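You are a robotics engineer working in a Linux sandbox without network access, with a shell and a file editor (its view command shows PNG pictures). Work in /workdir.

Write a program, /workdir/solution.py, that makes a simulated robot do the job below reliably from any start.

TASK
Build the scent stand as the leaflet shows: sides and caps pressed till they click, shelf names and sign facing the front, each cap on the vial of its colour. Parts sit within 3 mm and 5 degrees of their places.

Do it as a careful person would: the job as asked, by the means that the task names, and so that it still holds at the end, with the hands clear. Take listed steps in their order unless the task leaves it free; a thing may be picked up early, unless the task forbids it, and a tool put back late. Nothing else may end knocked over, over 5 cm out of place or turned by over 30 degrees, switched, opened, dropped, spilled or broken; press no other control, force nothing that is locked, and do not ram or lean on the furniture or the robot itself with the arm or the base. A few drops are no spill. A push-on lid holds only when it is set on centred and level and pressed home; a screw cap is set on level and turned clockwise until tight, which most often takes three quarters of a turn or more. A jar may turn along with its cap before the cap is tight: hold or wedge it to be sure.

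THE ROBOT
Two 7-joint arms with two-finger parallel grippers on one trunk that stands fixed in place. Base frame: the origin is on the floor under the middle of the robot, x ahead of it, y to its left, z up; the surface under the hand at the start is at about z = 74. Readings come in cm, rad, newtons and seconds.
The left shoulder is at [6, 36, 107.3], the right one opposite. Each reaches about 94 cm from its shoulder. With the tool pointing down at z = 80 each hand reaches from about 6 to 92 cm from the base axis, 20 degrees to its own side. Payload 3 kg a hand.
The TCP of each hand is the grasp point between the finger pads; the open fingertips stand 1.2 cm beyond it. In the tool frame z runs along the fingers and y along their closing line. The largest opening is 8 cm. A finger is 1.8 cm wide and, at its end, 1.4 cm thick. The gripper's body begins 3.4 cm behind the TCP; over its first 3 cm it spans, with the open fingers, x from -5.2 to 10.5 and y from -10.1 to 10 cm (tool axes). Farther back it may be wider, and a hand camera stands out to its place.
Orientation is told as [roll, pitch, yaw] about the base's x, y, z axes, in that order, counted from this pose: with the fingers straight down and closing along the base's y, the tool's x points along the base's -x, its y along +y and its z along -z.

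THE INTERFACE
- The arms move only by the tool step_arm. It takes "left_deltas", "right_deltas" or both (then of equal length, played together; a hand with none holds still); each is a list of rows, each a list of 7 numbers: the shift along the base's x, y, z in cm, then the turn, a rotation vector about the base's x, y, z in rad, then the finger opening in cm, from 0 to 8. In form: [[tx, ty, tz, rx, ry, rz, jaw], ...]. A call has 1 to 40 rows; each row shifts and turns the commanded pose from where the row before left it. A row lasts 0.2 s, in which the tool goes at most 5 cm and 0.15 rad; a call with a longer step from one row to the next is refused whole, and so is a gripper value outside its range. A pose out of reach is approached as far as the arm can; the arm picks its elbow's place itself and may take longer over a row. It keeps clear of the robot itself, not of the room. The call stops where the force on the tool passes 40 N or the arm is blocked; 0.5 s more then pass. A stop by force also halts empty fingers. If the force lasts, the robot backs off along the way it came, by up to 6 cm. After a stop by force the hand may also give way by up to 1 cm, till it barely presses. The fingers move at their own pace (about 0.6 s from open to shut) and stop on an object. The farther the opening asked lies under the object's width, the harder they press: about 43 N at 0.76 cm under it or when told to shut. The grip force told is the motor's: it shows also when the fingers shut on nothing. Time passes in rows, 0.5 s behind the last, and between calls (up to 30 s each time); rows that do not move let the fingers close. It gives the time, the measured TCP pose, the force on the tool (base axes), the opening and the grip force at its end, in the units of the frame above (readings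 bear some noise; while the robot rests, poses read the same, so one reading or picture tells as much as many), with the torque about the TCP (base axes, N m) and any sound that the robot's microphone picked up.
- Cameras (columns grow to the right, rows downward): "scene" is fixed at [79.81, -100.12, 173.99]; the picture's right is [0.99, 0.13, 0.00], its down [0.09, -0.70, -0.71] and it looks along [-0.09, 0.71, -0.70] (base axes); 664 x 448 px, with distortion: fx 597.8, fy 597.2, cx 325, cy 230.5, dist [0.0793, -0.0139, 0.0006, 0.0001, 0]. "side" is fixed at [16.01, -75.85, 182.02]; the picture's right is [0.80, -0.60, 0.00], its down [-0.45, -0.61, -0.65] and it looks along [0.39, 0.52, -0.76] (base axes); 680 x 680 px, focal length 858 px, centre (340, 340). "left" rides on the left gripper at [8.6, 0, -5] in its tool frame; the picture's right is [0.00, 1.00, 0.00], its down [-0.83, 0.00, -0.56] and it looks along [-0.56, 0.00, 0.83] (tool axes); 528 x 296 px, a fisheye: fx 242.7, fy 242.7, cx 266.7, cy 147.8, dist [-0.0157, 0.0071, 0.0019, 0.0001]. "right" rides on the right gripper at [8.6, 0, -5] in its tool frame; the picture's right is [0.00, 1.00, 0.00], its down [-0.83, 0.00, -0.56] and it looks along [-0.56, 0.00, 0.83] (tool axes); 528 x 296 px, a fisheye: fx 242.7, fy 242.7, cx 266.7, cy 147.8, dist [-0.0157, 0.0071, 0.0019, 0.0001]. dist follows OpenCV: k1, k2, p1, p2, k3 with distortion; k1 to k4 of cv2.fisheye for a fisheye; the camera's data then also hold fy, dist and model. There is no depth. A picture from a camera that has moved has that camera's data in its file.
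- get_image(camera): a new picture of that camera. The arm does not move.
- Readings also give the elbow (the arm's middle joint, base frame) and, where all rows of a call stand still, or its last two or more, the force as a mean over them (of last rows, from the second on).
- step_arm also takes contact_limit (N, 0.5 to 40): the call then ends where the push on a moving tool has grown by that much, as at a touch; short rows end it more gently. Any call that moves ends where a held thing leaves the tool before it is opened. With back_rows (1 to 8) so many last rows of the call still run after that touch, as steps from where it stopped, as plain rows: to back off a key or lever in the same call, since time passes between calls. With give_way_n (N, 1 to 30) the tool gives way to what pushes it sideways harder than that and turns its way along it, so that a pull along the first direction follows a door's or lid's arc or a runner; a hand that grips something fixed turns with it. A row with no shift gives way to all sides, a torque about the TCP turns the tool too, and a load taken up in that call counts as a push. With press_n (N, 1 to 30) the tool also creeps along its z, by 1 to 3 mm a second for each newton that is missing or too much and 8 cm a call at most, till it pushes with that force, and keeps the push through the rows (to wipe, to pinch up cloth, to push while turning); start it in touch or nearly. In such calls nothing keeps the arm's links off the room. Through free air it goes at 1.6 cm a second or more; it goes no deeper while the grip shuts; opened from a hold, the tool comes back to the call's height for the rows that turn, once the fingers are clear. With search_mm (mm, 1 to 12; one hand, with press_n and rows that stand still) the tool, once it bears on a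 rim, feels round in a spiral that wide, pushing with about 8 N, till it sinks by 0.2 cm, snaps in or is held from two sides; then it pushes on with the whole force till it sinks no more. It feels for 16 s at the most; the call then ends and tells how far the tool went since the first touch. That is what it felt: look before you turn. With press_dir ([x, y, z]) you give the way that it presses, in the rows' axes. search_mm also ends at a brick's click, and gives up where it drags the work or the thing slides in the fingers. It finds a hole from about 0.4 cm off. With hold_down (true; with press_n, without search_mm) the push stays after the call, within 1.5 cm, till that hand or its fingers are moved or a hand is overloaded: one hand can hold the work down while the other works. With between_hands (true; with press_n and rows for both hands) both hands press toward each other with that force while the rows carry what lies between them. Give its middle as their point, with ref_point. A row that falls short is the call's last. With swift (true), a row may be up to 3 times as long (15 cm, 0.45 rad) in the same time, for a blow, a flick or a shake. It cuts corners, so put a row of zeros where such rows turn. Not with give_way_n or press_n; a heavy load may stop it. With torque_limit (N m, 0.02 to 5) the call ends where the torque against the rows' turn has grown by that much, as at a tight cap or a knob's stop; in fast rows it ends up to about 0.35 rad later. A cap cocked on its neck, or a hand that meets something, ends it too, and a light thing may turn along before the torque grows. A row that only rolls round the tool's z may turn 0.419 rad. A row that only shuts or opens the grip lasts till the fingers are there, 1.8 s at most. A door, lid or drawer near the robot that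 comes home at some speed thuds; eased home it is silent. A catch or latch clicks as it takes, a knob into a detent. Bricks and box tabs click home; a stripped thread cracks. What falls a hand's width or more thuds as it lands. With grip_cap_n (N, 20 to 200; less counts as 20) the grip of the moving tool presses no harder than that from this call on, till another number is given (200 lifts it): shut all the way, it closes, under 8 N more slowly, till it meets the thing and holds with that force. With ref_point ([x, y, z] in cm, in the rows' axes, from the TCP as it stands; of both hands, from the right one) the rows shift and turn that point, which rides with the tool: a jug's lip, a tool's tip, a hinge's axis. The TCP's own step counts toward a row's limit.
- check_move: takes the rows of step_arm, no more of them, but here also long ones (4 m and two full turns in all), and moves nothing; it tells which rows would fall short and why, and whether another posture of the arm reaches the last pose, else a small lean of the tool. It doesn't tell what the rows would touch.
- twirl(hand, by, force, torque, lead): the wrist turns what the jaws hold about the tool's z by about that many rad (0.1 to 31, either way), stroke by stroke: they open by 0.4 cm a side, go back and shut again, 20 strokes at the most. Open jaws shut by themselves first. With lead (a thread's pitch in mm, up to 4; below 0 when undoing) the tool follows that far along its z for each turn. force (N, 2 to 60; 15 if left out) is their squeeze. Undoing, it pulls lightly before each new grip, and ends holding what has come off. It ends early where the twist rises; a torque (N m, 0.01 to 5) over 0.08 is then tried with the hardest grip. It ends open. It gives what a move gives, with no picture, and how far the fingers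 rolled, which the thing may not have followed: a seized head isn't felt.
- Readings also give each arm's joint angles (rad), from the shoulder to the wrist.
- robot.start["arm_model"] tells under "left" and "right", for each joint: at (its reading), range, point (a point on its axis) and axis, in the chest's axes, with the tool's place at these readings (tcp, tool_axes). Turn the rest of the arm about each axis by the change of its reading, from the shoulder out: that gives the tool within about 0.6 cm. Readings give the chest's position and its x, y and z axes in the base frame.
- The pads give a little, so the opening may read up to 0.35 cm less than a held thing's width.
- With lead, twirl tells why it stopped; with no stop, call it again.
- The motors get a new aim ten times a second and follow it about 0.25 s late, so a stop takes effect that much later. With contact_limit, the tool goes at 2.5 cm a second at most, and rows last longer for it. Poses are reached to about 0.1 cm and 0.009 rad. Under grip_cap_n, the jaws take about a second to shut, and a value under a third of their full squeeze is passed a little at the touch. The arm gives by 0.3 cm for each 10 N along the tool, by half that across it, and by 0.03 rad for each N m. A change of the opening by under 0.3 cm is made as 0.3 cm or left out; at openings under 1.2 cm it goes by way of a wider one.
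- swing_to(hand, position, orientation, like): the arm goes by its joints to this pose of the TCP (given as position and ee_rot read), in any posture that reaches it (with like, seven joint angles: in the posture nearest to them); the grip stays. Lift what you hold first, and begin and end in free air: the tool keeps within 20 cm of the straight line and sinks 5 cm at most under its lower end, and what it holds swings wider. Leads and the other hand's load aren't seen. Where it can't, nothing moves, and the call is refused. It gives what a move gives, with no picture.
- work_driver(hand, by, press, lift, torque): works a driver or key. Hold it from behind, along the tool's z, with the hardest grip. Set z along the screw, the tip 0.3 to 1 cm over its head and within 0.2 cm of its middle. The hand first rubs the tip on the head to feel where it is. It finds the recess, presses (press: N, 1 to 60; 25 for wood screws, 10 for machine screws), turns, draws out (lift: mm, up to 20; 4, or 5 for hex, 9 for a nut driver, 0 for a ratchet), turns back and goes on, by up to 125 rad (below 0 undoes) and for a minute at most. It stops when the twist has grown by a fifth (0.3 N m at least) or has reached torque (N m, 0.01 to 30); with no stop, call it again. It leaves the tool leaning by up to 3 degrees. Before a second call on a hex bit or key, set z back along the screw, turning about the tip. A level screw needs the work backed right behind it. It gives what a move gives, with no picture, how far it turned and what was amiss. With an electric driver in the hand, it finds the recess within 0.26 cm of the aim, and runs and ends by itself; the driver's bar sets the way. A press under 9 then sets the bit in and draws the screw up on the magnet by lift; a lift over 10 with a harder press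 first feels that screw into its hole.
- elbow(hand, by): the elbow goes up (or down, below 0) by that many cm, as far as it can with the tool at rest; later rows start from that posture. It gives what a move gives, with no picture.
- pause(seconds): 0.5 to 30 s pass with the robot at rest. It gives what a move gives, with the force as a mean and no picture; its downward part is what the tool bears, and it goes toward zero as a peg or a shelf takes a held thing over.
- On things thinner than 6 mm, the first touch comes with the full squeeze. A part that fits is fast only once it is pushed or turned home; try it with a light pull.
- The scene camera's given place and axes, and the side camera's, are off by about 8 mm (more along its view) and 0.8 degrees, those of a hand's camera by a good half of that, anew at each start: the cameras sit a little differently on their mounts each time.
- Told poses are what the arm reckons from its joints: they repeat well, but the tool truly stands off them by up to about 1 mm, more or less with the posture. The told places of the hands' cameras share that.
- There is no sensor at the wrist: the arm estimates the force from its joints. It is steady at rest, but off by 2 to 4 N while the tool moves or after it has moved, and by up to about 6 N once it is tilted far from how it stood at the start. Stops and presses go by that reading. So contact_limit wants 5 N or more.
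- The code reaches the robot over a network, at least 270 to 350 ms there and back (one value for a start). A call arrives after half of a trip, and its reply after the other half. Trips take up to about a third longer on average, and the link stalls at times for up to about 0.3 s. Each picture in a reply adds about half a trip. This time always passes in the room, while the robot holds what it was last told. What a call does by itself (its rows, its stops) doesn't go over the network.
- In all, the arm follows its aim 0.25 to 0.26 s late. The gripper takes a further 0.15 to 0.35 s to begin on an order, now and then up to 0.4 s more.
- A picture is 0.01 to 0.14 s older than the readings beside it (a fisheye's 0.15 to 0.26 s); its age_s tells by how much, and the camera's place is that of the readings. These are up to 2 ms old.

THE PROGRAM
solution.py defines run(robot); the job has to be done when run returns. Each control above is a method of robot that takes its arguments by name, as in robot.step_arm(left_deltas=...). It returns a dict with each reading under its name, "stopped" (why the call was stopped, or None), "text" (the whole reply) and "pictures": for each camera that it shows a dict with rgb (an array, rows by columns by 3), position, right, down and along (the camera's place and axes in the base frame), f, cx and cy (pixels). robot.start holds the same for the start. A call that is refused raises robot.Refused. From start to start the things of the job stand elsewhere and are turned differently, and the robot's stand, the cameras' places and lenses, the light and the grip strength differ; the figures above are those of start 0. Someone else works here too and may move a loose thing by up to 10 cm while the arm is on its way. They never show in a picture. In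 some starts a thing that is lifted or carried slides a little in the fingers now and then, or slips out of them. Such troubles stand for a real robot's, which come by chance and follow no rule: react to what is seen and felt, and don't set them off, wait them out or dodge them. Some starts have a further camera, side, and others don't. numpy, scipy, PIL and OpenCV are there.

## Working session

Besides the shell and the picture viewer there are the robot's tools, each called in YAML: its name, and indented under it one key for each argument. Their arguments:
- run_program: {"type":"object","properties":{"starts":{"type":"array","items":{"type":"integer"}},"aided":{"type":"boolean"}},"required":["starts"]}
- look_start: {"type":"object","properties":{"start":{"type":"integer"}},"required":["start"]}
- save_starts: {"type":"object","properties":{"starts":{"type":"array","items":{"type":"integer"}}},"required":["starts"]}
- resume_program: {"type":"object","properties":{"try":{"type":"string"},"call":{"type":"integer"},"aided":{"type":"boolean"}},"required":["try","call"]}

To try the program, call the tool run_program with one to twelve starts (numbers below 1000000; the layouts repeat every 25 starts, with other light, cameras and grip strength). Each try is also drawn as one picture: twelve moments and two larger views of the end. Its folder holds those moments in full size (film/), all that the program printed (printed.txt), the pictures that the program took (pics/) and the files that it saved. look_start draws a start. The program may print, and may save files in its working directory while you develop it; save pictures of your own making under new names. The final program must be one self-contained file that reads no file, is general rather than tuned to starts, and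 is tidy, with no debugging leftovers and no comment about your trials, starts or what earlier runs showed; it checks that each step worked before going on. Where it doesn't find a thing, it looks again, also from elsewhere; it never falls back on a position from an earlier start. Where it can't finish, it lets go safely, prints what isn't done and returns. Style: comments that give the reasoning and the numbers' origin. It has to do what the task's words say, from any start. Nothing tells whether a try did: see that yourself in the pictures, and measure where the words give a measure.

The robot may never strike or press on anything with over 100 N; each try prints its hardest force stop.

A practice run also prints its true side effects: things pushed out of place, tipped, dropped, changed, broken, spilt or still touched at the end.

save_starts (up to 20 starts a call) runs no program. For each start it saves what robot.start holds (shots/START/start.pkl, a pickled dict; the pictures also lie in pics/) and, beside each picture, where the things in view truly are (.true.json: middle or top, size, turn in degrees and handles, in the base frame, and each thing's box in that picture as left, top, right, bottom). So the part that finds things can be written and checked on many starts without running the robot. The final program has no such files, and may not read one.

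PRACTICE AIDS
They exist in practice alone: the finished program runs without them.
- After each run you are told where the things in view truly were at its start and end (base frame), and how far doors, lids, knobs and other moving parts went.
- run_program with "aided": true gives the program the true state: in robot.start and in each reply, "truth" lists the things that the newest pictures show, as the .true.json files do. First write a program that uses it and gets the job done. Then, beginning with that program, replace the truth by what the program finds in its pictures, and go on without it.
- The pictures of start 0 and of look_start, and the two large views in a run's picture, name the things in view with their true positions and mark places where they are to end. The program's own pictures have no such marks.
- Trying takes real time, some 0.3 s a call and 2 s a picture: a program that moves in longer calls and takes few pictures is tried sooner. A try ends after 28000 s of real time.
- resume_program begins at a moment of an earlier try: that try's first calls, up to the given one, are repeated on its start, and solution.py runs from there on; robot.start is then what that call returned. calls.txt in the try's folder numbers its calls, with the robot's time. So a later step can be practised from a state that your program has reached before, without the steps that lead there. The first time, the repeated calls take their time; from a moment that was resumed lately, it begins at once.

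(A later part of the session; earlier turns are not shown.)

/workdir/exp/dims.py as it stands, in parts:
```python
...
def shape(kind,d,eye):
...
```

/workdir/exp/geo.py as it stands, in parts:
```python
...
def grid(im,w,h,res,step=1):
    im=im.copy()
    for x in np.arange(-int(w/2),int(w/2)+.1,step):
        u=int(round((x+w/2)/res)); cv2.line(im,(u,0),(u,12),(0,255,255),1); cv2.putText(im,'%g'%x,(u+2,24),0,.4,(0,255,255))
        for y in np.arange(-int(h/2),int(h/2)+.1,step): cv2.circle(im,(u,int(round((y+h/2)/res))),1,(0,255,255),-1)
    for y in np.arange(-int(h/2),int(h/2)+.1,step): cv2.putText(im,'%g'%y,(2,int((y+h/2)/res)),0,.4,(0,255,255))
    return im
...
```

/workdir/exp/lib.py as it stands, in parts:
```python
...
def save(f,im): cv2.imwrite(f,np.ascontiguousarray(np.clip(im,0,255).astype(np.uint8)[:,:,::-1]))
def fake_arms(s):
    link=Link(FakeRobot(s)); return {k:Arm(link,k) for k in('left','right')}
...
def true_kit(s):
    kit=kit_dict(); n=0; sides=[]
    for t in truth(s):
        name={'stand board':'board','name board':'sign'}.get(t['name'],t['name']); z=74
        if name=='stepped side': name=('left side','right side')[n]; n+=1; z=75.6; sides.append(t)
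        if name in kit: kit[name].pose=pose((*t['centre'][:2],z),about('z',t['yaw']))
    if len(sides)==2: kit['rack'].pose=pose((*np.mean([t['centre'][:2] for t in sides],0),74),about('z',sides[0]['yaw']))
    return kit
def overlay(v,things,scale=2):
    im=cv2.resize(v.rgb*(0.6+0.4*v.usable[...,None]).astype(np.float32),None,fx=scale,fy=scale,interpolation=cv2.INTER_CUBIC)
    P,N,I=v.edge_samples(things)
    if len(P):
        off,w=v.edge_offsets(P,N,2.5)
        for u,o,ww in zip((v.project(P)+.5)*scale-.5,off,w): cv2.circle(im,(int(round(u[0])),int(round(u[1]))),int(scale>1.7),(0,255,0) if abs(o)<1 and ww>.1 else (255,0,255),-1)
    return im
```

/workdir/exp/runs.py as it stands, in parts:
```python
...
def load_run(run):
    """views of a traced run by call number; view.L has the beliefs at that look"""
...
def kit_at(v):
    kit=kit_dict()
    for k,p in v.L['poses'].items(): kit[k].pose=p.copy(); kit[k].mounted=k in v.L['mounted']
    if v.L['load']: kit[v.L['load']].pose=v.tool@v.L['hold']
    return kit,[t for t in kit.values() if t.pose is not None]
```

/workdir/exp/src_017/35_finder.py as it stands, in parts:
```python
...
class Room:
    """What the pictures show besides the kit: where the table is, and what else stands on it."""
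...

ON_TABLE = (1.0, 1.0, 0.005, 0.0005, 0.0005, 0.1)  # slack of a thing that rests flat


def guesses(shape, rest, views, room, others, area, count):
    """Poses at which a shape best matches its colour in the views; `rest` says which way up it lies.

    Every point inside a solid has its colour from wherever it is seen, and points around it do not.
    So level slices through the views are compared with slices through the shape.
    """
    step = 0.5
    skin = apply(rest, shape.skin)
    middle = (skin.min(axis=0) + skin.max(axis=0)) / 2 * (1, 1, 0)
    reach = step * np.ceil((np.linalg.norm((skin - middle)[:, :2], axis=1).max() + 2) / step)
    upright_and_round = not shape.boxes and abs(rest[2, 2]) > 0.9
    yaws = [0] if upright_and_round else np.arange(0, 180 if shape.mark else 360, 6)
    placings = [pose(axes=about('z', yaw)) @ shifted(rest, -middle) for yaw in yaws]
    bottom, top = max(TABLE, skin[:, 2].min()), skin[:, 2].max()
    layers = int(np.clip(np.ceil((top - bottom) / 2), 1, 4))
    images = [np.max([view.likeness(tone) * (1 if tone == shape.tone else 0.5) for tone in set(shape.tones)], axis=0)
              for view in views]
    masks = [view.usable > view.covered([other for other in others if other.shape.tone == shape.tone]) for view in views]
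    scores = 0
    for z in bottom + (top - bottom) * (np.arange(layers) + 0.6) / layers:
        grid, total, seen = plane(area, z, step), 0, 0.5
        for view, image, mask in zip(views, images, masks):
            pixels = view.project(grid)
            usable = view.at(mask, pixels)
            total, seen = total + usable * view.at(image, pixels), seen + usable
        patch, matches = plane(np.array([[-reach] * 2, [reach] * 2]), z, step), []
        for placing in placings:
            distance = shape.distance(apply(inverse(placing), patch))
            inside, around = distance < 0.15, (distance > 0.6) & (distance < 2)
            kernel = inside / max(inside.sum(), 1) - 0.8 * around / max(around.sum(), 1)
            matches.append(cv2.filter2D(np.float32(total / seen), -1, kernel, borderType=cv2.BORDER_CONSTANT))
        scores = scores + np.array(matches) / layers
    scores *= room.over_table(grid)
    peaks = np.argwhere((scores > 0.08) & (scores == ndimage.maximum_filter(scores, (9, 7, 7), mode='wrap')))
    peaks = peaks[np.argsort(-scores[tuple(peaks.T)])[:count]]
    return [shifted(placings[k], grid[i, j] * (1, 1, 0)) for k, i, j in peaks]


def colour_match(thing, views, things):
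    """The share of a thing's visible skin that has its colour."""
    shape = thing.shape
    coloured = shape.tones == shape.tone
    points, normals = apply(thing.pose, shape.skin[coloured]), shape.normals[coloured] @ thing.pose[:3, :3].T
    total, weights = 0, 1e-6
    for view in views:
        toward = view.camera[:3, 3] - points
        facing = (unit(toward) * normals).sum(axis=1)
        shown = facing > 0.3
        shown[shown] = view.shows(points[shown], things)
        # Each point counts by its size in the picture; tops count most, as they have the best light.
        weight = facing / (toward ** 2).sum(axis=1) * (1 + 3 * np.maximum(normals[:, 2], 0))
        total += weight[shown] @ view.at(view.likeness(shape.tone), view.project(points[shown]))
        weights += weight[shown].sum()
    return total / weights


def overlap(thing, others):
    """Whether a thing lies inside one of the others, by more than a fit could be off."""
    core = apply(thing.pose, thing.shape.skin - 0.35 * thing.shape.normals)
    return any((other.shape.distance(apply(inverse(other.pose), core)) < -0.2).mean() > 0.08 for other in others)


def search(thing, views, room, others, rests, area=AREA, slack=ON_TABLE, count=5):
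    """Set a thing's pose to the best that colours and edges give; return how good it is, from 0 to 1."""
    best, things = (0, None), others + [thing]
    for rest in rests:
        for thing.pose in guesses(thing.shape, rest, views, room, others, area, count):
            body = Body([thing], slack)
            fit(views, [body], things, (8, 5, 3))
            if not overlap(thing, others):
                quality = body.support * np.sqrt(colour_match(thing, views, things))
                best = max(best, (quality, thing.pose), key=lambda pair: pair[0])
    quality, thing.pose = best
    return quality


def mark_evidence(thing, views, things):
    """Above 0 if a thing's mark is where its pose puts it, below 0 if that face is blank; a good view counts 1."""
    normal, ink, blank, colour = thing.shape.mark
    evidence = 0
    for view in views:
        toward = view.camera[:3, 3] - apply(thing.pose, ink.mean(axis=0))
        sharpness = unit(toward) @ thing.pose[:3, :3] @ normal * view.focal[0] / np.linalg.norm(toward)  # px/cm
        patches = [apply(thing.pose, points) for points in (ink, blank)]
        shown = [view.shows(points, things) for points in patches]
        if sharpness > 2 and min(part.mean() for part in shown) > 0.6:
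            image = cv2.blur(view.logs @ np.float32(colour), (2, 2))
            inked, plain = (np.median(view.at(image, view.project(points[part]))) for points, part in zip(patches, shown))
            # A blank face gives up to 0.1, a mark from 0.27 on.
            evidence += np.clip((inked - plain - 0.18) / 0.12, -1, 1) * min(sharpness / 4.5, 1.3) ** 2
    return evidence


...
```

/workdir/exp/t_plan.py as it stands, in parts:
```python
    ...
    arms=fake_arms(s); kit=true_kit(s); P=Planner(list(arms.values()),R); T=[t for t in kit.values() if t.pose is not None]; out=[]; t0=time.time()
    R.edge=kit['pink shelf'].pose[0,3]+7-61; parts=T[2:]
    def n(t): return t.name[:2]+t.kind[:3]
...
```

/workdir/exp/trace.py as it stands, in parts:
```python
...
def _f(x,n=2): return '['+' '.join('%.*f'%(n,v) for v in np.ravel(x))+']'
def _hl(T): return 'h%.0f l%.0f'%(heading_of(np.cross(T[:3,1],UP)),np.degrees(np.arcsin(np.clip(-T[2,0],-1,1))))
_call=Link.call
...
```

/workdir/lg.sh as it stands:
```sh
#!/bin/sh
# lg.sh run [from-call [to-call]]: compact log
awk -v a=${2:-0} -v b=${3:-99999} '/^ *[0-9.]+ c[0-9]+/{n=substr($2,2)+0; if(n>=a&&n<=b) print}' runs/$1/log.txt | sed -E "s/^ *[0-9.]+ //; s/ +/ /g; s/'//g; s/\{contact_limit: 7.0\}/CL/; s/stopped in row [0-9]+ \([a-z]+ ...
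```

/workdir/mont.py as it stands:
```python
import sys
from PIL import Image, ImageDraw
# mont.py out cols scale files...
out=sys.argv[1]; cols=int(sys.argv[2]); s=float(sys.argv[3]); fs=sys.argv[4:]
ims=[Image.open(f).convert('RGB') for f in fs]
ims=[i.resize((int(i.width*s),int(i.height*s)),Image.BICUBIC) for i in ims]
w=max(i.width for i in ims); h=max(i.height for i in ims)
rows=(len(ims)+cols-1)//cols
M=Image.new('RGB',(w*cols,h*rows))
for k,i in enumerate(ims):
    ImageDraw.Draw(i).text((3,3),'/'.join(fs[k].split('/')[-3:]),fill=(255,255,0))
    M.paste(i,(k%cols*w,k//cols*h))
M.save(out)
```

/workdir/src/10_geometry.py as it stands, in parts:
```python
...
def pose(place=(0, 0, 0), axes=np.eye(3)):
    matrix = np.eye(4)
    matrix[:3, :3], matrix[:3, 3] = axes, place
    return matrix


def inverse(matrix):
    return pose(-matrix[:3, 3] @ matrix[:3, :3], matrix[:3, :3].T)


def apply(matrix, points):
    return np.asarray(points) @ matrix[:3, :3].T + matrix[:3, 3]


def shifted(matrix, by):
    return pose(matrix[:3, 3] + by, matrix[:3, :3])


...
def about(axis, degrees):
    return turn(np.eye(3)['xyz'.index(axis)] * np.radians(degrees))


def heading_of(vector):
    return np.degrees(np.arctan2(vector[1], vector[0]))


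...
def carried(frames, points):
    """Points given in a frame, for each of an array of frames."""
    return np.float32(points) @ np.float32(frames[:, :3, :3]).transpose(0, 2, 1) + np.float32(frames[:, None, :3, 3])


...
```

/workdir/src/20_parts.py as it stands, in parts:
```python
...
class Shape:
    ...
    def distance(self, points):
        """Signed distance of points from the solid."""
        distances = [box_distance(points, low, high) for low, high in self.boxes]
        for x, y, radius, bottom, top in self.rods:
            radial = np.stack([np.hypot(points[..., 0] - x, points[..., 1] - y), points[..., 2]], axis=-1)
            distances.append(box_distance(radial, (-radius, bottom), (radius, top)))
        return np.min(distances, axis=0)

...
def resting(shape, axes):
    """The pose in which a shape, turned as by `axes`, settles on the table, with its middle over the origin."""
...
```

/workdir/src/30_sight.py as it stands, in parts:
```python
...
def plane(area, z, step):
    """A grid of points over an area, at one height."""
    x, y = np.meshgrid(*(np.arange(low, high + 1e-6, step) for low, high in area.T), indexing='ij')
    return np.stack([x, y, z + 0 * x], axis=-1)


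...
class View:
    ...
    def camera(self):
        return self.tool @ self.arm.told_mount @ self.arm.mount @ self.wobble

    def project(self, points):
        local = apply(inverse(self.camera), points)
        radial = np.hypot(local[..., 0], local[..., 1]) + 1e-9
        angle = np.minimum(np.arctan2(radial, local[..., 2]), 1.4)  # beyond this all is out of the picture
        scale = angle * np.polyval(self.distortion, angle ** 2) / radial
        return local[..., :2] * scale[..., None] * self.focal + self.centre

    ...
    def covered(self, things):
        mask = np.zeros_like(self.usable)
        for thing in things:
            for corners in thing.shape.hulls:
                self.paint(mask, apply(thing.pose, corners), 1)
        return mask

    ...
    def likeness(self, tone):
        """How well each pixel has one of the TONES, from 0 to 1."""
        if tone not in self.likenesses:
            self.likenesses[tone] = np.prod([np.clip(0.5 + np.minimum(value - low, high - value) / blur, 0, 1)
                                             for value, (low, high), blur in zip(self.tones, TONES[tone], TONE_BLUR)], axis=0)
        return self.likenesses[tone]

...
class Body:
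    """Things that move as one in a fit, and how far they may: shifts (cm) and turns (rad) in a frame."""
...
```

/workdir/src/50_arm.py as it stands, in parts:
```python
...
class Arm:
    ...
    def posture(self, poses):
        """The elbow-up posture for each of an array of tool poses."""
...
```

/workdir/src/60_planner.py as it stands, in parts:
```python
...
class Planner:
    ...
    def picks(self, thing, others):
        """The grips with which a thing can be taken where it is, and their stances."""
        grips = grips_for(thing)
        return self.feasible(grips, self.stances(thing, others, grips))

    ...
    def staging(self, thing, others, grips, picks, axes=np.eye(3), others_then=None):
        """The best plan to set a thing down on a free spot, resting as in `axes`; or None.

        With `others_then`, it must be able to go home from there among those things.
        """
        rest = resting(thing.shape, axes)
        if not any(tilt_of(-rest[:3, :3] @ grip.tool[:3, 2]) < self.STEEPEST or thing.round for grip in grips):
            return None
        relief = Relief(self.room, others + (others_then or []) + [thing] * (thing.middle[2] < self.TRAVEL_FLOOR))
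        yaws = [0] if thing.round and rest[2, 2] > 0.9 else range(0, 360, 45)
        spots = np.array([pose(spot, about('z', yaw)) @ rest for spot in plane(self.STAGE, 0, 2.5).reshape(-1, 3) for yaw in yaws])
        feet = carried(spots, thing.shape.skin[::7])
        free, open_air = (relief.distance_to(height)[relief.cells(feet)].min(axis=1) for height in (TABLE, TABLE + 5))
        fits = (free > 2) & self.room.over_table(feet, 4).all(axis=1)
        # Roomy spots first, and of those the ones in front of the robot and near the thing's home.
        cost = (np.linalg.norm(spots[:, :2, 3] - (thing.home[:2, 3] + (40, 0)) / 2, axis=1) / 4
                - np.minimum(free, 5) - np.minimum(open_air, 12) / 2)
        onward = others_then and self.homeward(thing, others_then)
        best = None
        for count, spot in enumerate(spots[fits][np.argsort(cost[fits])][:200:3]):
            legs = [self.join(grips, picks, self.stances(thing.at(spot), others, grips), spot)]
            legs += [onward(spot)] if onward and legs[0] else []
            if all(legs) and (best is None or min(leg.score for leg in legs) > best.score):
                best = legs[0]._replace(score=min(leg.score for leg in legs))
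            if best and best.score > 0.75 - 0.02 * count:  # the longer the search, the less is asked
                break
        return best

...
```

```bash
cd /workdir && sed -i 's/ + \[thing\] \* (thing.middle\[2\] < self.TRAVEL_FLOOR))/ + [thing])/' src/60_planner.py; export OMP_NUM_THREADS=1 OPENBLAS_NUM_THREADS=1; (timeout 560 python -m exp.t_plan 0 1 2 3 4 5 6 7 8 9 10 11 12 > /tmp/p1.txt 2>&1 & timeout 560 python -m exp.t_plan 13 14 15 16 17 18 19 20 21 22 23 24 > /tmp/p2.txt 2>&1; wait); cat /tmp/p1.txt /tmp/p2.txt
```

```text
0 | -90 | early pishe 0.33>0.99 0.99 | lesid:l0.78f0.70 | risid:0.34 via 1.00 f0.7 | crshe:None via 0.76 f0.6 | sisig:r0.40 | 15s
1 | -88 | early pishe 0.10>0.60 0.34 | early sisig 0.00>1.00 0.80 | lesid:l1.00f0.45 | risid:l0.42f0.00 | pishe:r1.00f0.31 | crshe:0.27 via 0.64 f0.4 | 15s
2 | 161 | early pishe 0.00>0.34 0.15 | early sisig 0.00>1.00 0.95 | early orvia 0.33>0.82 0.82 | lesid:0.01 via 1.00 f0.7 | risid:l1.00f0.70 | crshe:l0.60f0.35 | 18s
3 | -90 | early pishe 0.00>0.65 0.22 | early sisig 0.00>1.00 0.82 | lesid:l1.00f0.45 | risid:l0.85f0.45 | pishe:r1.00f0.31 | crshe:l0.40f0.31 | 19s
4 | -92 | lesid:l1.00f0.70 | risid:l1.00f0.70 | brshe:l1.00f0.31 | pishe:l1.00f0.24 | 15s
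5 | 177 | early pishe 0.40>1.00 1.00 | lesid:l0.45f0.00 | risid:l1.00f0.70 | crshe:None via 0.80 f0.3 | 15s
6 | -13 | lesid:l1.00f0.70 | risid:l1.00f0.70 | pishe:l1.00f0.31 | crshe:l1.00f0.24 | 15s
7 | -95 | early sisig 0.00>1.00 1.00 | lesid:l1.00f0.70 | risid:l0.80f0.45 | crshe:None via 0.80 f0.4 | 16s
8 | -86 | early pishe 0.00>0.75 0.25 | early sisig 0.00>1.00 0.80 | lesid:l1.00f0.70 | risid:l0.80f0.45 | brshe:l1.00f0.30 | pishe:l1.00f0.31 | crshe:None via 0.80 f0.5 | 18s
9 | -93 | lesid:l1.00f0.70 | risid:l1.00f0.70 | pishe:r0.35f0.00 | crshe:None via 0.97 f0.6 | sisig:None via 0.60 f0.9 | 16s
10 | -94 | early pishe 0.20>1.00 0.92 | lesid:l1.00f0.45 | risid:l0.72f0.45 | brshe:l1.00f0.31 | pishe:l1.00f0.31 | crshe:l0.60f0.42 | 15s
11 | -90 | lesid:l1.00f0.70 | risid:l1.00f0.70 | brshe:l1.00f0.31 | pishe:l0.42f0.30 | crshe:None via 0.77 f1.2 | 16s
12 | 12 | lesid:0.10 via 0.83 f0.7 | risid:0.15 via 1.00 f0.5 | brshe:l1.00f0.30 | pishe:r1.00f0.31 | 15s
13 | -89 | early pishe 0.00>0.63 0.12 | early sisig 0.00>1.00 0.87 | lesid:l1.00f0.70 | risid:l0.60f0.45 | pishe:r1.00f0.31 | crshe:l0.40f0.31 | 15s
14 | -92 | lesid:l1.00f0.70 | risid:l0.80f0.70 | pishe:0.13 via 0.20 f0.3 | crshe:0.20 via 0.80 f0.4 | sisig:r0.40 | 17s
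15 | -88 | early pishe 0.12>0.80 0.80 | early sisig 0.00>1.00 0.91 | lesid:l1.00f0.70 | risid:l0.53f0.45 | crshe:None via 0.80 f1.2 | 16s
16 | -85 | early sisig 0.00>1.00 1.00 | lesid:l1.00f0.70 | risid:l1.00f0.45 | pishe:l0.38f0.00 | crshe:l0.60f0.35 | 17s
17 | -90 | early pishe 0.00>1.00 0.99 | early sisig 0.00>1.00 0.87 | lesid:l0.90f0.45 | risid:l1.00f0.45 | pishe:r1.00f0.31 | crshe:None via 0.80 f1.2 | 16s
18 | -91 | lesid:l1.00f0.70 | risid:l0.60f0.45 | brshe:l1.00f0.30 | crshe:None via 0.80 f1.2 | 14s
19 | -89 | early sisig 0.00>1.00 0.98 | lesid:l1.00f0.45 | brshe:l1.00f0.30 | pishe:0.20 via 0.60 f1.3 | crshe:l0.60f0.35 | 15s
20 | -4 | early pishe 0.22>0.89 0.79 | lesid:l0.80f0.70 | risid:l0.75f0.70 | 15s
21 | -8 | early sisig 0.20>1.00 1.00 | lesid:l1.00f0.70 | risid:l1.00f0.70 | pishe:l0.86f0.31 | crshe:l0.60f0.35 | 16s
22 | -92 | early sisig 0.33>1.00 0.98 | lesid:l1.00f0.70 | risid:l0.74f0.45 | crshe:l0.60f0.35 | 16s
23 | -85 | early pishe 0.40>1.00 0.88 | early sisig 0.00>1.00 0.95 | lesid:l1.00f0.70 | risid:l0.80f0.45 | pishe:l1.00f0.31 | crshe:0.20 via 0.80 f0.4 | 17s
24 | -82 | early sisig 0.00>1.00 0.91 | lesid:l1.00f0.70 | risid:l1.00f0.70 | pishe:0.31 via 0.80 f1.3 | crshe:0.20 via 0.80 f1.0 | 17s
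```

```bash
cd /workdir && cat > exp/t_plan3.py <<'EOF'
from exp.lib import *
class R:
    clutter=np.full((87,133),74.)
    def over_table(p,m): return p[...,0]>R.edge+m
def hl(T): return 'h%.0f l%.0f'%(heading_of(np.cross(T[:3,1],UP)),np.degrees(np.arcsin(np.clip(-T[2,0],-1,1))))
for s in map(int,sys.argv[1:]):
    arms=fake_arms(s); kit=true_kit(s); P=Planner(list(arms.values()),R); T=[t for t in kit.values() if t.pose is not None]; parts=T[2:]
    R.edge=kit['pink shelf'].pose[0,3]+7-61
    t=kit['pink shelf']; i=parts.index(t); O=[o for o in T if o is not t]
    g,pk=P.picks(t,O); print(s,t.pose[:2,3],heading_of(t.pose[:3,0]))
    for a,k in np.argwhere(pk.scores>0):
        arm=P.arms[a]; po=arm.posture(pk.tools[a,k][None]); print('  ',arm.side,hl(pk.tools[a,k]),np.round(g[k].tool[:3,3],1),'f%.2f s%.2f spare %.1f crook %.2f'%(g[k].flaw,pk.scores[a,k],arm.upper+arm.fore-po.span[0],po.crook[0]))
    j=P.join
    def jj(*a):
        r=j(*a); print('%.0f,%.0f,%.0f:%s'%(*a[3][:2,3],heading_of(a[3][:3,0]),r and '%.2f'%r.score),end=' '); return r
    P.join=jj; P.staging(t,O,g,pk); print()
EOF
python -m exp.t_plan3 13 2
```

```text
13 [86.   1.2] -100.0
   left h170 l-32 [ 0.  -0.4  2.4] f1.14 s0.12 spare 1.0 crook 0.45
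   left h-10 l24 [-8.1 -0.3  2.4] f1.67 s0.20 spare 1.2 crook 0.55
   left h170 l-32 [-8.1 -0.4  2.4] f2.04 s0.63 spare 2.6 crook 0.33
   left h170 l-28 [-8.1 -0.4  2.4] f1.84 s0.45 spare 2.0 crook 0.44
   left h170 l-24 [-8.1 -0.3  2.4] f1.67 s0.20 spare 1.2 crook 0.55
50,8,-90:None 48,8,90:0.12 52,8,90:0.12 45,8,90:0.12 42,2,-90:None 42,-2,-90:None 42,5,-90:None 42,-5,-90:None 48,5,-90:None 50,5,-90:None 42,8,-90:None 48,10,-90:None 52,10,-90:None 42,-8,90:0.12 40,2,-90:None 50,10,-90:None 40,5,-90:None 42,10,-90:None 42,-10,-90:0.12 40,8,90:0.12 45,0,90:0.12 42,12,90:0.12 45,-2,-90:None 40,10,-90:None 42,-12,-90:0.12 40,-10,90:0.12 45,-5,-90:None 48,-5,45:0.12 48,-2,-135:0.17 48,8,45:0.12 
2 [86.5 -5.2] -90.0
   left h-180 l-32 [-8.1 -0.4  2.4] f2.04 s0.07 spare 0.8 crook 0.52
   right h-180 l-32 [ 0.  -0.4  2.4] f1.14 s0.34 spare 1.6 crook 0.46
   right h-180 l-28 [ 0.  -0.4  2.4] f0.94 s0.15 spare 1.1 crook 0.56
45,0,90:0.15 45,-2,-90:None 45,-5,90:0.15 48,0,-90:None 48,8,-90:0.15 45,5,-90:None 45,-8,90:0.15 48,2,90:0.15 42,-2,-90:None 48,-5,-90:None 42,-5,90:0.15 45,8,90:0.15 48,10,-90:0.15 42,5,-90:None 42,-8,90:0.15 48,-12,135:0.15 40,0,-90:None 45,10,90:0.15 42,8,90:0.15 40,-5,-90:None 42,-10,-90:None 48,8,-135:0.15 48,-10,90:0.15 48,10,45:0.15 48,-15,135:0.15 42,10,-90:0.15 42,-12,90:0.15 45,12,90:0.15 40,-10,-90:None 45,-15,90:0.15 48,12,-90:0.15 
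```

```bash
cd /workdir && python - <<'EOF'
p='src/35_finder.py'; s=open(p).read()
i=s.index('ON_TABLE = '); j=s.index('def colour_match')
s=s[:i]+'''ON_TABLE = (1.0, 1.0, 0.005, 0.0005, 0.0005, 0.1)  # slack of a thing that rests flat
ANY_WAY = (1.0, 1.0, 1.0, 0.2, 0.2, 0.2)


class Tint:
    """For each cell of a space, how much it has a shape's colour in the views.

    Every point inside a solid has its colour from wherever it is seen, and points around it do not.
    """

    STEP = 0.5
    TRIALS, CLIMBERS, ROUNDS = 24000, 240, 14  # enough that several trials land within 25 degrees of any pose

    def __init__(self, shape, views, room, others, area, heights):
        self.shape, self.random = shape, np.random.default_rng(0)
        self.grid = np.stack([plane(area, z, self.STEP) for z in np.arange(*heights, self.STEP) + self.STEP / 2], axis=2)
        total, seen = 0, 0.5
        for view in views:
            image = np.max([view.likeness(tone) * (1 if tone == shape.tone else 0.5) for tone in set(shape.tones)], axis=0)
            pixels = view.project(self.grid)
            usable = view.at(view.usable > view.covered([other for other in others if other.shape.tone == shape.tone]), pixels)
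            total, seen = total + usable * view.at(image, pixels), seen + usable
        self.values = total / seen * room.over_table(self.grid)
        probes = self.random.uniform(shape.low - 2, shape.high + 2, (20000, 3))
        distances, count = shape.distance(probes), int(40 + 6 * shape.radius)
        self.inside, self.around = probes[distances < 0][:count], probes[(distances > 0.5) & (distances < 1.8)][:count]

    def match(self, poses):
        inside, around = (ndimage.map_coordinates(self.values, ((carried(poses, points) - self.grid[0, 0, 0]) / self.STEP).T,
                                                  order=1, mode='grid-constant').mean(axis=0) for points in (self.inside, self.around))
        return inside - 0.8 * around

    def shaken(self, poses, shift, swing, freedom):
        """The poses, each moved at random about the shape's middle, in the ways that `freedom` allows."""
        steps = self.random.normal(size=(len(poses), 6)) * np.repeat([shift, swing], 3) * freedom
        middles = poses[:, :3, :3] @ self.shape.middle + poses[:, :3, 3]
        poses = poses.copy()
        poses[:, :3, :3] = Rotation.from_rotvec(steps[:, 3:]).as_matrix() @ poses[:, :3, :3]
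        poses[:, :3, 3] = middles + steps[:, :3] - poses[:, :3, :3] @ self.shape.middle
        return poses

    def guesses(self, rest, count):
        """The best few distinct poses: moved level from `rest`, or if that is None, lying in any way.

        Trials are laid on the most tinted cells, and the best of them climb by ever smaller random steps.
        """
        freedom = np.ones(6) if rest is None else np.array([1, 1, 0, 0, 0, 1])
        poses = self.shaken(np.tile(pose() if rest is None else rest, (self.TRIALS, 1, 1)), 0, 10, freedom)
        weights = self.values.ravel() ** 4 + 1e-12
        cells = self.random.choice(self.grid.reshape(-1, 3), self.TRIALS, p=weights / weights.sum())
        anchors = np.einsum('nij,nj->ni', poses[:, :3, :3], self.random.choice(self.inside, self.TRIALS)) + poses[:, :3, 3]
        poses[:, :3, 3] += (cells - anchors) * freedom[:3]
        matches = self.match(poses)
        # Each 3 cm square sends only its best few, so that one large patch of colour does not take all places.
        order = np.argsort(-matches)
        _, square = np.unique((poses[order, :2, :3] @ self.shape.middle + poses[order, :2, 3]) // 3, axis=0, return_inverse=True)
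        poses = poses[order[np.sort(np.concatenate([np.flatnonzero(square == k)[:20] for k in range(square.max() + 1)]))][:self.CLIMBERS]]
        for size in np.geomspace(1, 0.12, self.ROUNDS):
            brood = np.array([poses] + [self.shaken(poses, size * min(1.2, 0.3 * self.shape.radius), 0.25 * size, freedom) for _ in range(10)])
            matches = self.match(brood.reshape(-1, 4, 4)).reshape(len(brood), -1)
            poses, matches = brood[matches.argmax(axis=0), np.arange(len(poses))], matches.max(axis=0)
        kept = []
        for guess in poses[np.argsort(-matches)][:np.sum(matches > 0.05)]:
            if len(kept) < count and all(self.shape.distance(apply(inverse(other) @ guess, self.inside)).max() > 0.06 * self.shape.radius + 0.3
                                         for other in kept):
                kept.append(guess)
        return kept


'''+s[j:]
i=s.index('def search('); j=s.index('def mark_evidence')
s=s[:i]+'''def flips(thing, axes='xyz'):
    """A thing's pose, and that pose turned over about each of its own axes: the outline hardly changes."""
    middle = pose(thing.shape.skin.mean(axis=0))
    axes = [] if thing.kind == 'side' else set(axes) & set('x' if thing.round else 'xyz')
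    return [thing.pose] + [thing.pose @ middle @ pose(axes=about(axis, 180)) @ inverse(middle) for axis in sorted(axes)]


def quality(thing, views, others, slack):
    """Fit a thing to the views, and tell how well its edges and colour bear its pose out, from 0 to 1."""
    body, things = Body([thing], slack), others + [thing]
    fit(views, [body], things, (8, 5, 3))
    if overlap(thing, others) or apply(thing.pose, thing.shape.skin)[:, 2].min() < TABLE - 0.4:
        return 0
    return body.support * body.samples / (body.samples + 8) * np.sqrt(colour_match(thing, views, things))


def search(thing, views, room, others, area, rest=None, hints=()):
    """Set a thing's pose to the best that colours and edges give, and return its quality.

    It stands as in `rest`, or if that is None, it may lie in any way.  The poses in `hints` are tried too.
    """
    heights = (TABLE, TABLE + 20) if rest is None else np.sort(apply(rest, [thing.shape.low, thing.shape.high])[:, 2])
    trials = []
    for thing.pose in Tint(thing.shape, views, room, others, area, heights).guesses(rest, 5 if rest is not None else 7) + list(hints):
        if rest is not None:
            trials.append((quality(thing, views, others, ON_TABLE), thing.pose))
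            continue
        for thing.pose in flips(thing, '' if thing.shape.mark else 'x'):
            trials.append((0.9 * quality(thing, views, others, ANY_WAY), thing.pose))
            # Lying flat on the table is the likelier, and a pose with fewer unknowns the more exact.
            flat = shifted(resting(thing.shape, thing.pose[:3, :3]), thing.middle * (1, 1, 0))
            if abs(apply(flat, thing.shape.middle)[2] - thing.middle[2]) < 0.7:
                thing.pose = flat
                trials.append((quality(thing, views, others, ON_TABLE), thing.pose))
    best, thing.pose = max(trials, key=lambda trial: trial[0], default=(0, None))
    return best


'''+s[j:]
open(p,'w').write(s)
EOF
cat > exp/t_drop.py <<'EOF'
from exp.runs import *
def seek_views(views,a,b): return [v for n,v in views.items() if a<=n<=b]
cases=[('017_start1','red vial',186,194),('017_start9','purple vial',191,199),('017_start8','right side',89,98),('017_start4','pink shelf',100,109),('017_start12','right side',85,94)]
for run,name,a,b in cases:
    arms,views,D=load_run(run); V=seek_views(views,a,b); kit,T=kit_at(V[0])
    room=Room.__new__(Room); room.inland=D['inland']
    prev=[v for n,v in views.items() if n<a][-1]; 
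    if name not in prev.L['poses']: continue
    t=kit[name]; O=[o for o in T if o is not t and o.kind!=('side' if '12' in run else '')]
    c=np.mean([v.camera[:3,3]+30*v.camera[:3,2] for v in V],0)[:2]
    t0=time.time(); q=search(t,V,room,O,np.clip(c+[[-20],[20]],*AREA))
    print(run,name,len(V),'q%.2f'%q,np.round(t.middle,1),np.round(t.pose[2,:3],2),'%.1fs'%(time.time()-t0),[(x['centre'],x['tilt']) for v in V[-1:] for x in v.L['truth'] if np.linalg.norm(x['centre']-t.middle)<4])
    save('v/d_%s.png'%run,np.hstack([cv2.getRectSubPix(overlay(v,O+[t]),(300,300),tuple(map(float,2*v.project(t.middle)))) for v in V]))
EOF
python -m exp.t_drop; python mont.py v/a.png 1 1 v/d_017_start1.png v/d_017_start9.png v/d_017_start8.png v/d_017_start12.png
```

```text
017_start1 red vial 4 q0.80 [ 76.5 -45.9  75.5] [ 0.35 -0.94  0.  ] 2.9s [([76.7, -45.9, 75.5], 90)]
017_start9 purple vial 4 q0.73 [ 72.8 -21.1  75.5] [-0.4  -0.92  0.  ] 2.7s [([72.7, -21.1, 75.5], 90)]
017_start8 right side 3 q0.54 [ 70.  -11.   83.2] [-0.   -0.08  1.  ] 2.2s [([70.2, -11.0, 83.4], 5)]
017_start4 pink shelf 3 q0.19 [56.8 12.8 85.8] [ 0.73 -0.58  0.36] 2.1s []
017_start12 right side 4 q0.10 [63.  28.8 81.3] [ 0.56 -0.83 -0.02] 2.1s []
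```

View /workdir/v/a.png

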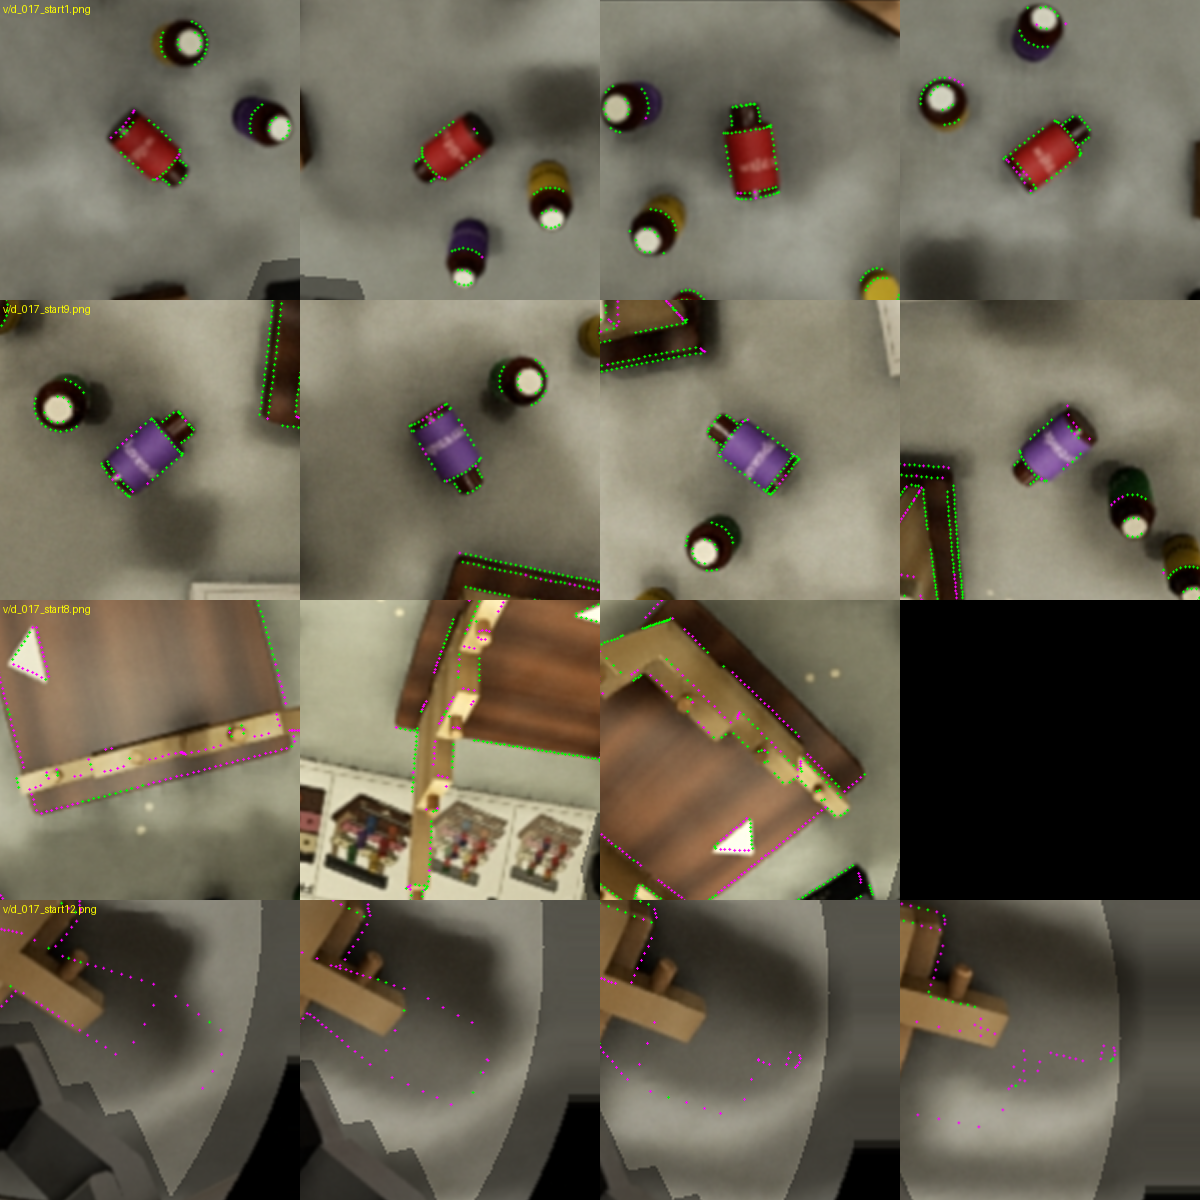

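```bash
cd /workdir && ./lg.sh 017_start4 92 112 | grep -v relax; ls exp; cat exp/t_surv*.py 2>/dev/null | head -40
```

```text
c92 fit 92 board+ [-.02 .01 0] [0 .1 .2] s.81/.77 n585
c92 fit 92 pink shelf [.09 -.01 -.07] [0 -2.0 .1] s.83/.77 n269
c92 take cream shelf left .80 h-2 l-5 > h-93 l-5 grip[.1 0 1.5]
c94 fit 94 cream shelf [-.03 -.05 .02] [0 -.1 0] s.97/.97 n199
c96 l CL [67.72 24.59 75.53] F [-3.3 .6 .6] open 6.0 
c97 l [67.73 24.61 75.55] F [-3.0 .5 .5] open 4.78 
c98 insert cream shelf left .80 h-2 l-5 > h-93 l-5 grip[.1 0 1.5]
c99 l [67.70 24.54 91.28] F [-1.6 1.1 -.8] open 0 stopped in row 6 (left hand): the held thing left the tool heard: thud
c99 !! insert Trouble the left arm stopped in row 6 (left hand): the held thing left the tool; the commanded pose is now the measured one
c99 recover cream shelf
c100 seek cream shelf
c110 search cream shelf .71 [67.8 24.7 74.9] up[0 0 1.0]
base0.py
dims.py
fit0.pkl
fitted.pkl
geo.py
lib.py
lint.py
ortho.py
runs.py
src_017
survey.py
t_col.py
t_drop.py
t_face.py
t_find.py
t_fit.py
t_held.py
t_mark.py
t_plan.py
t_plan2.py
t_plan3.py
t_prof.py
t_stat.py
t_tab.py
trace.py
```

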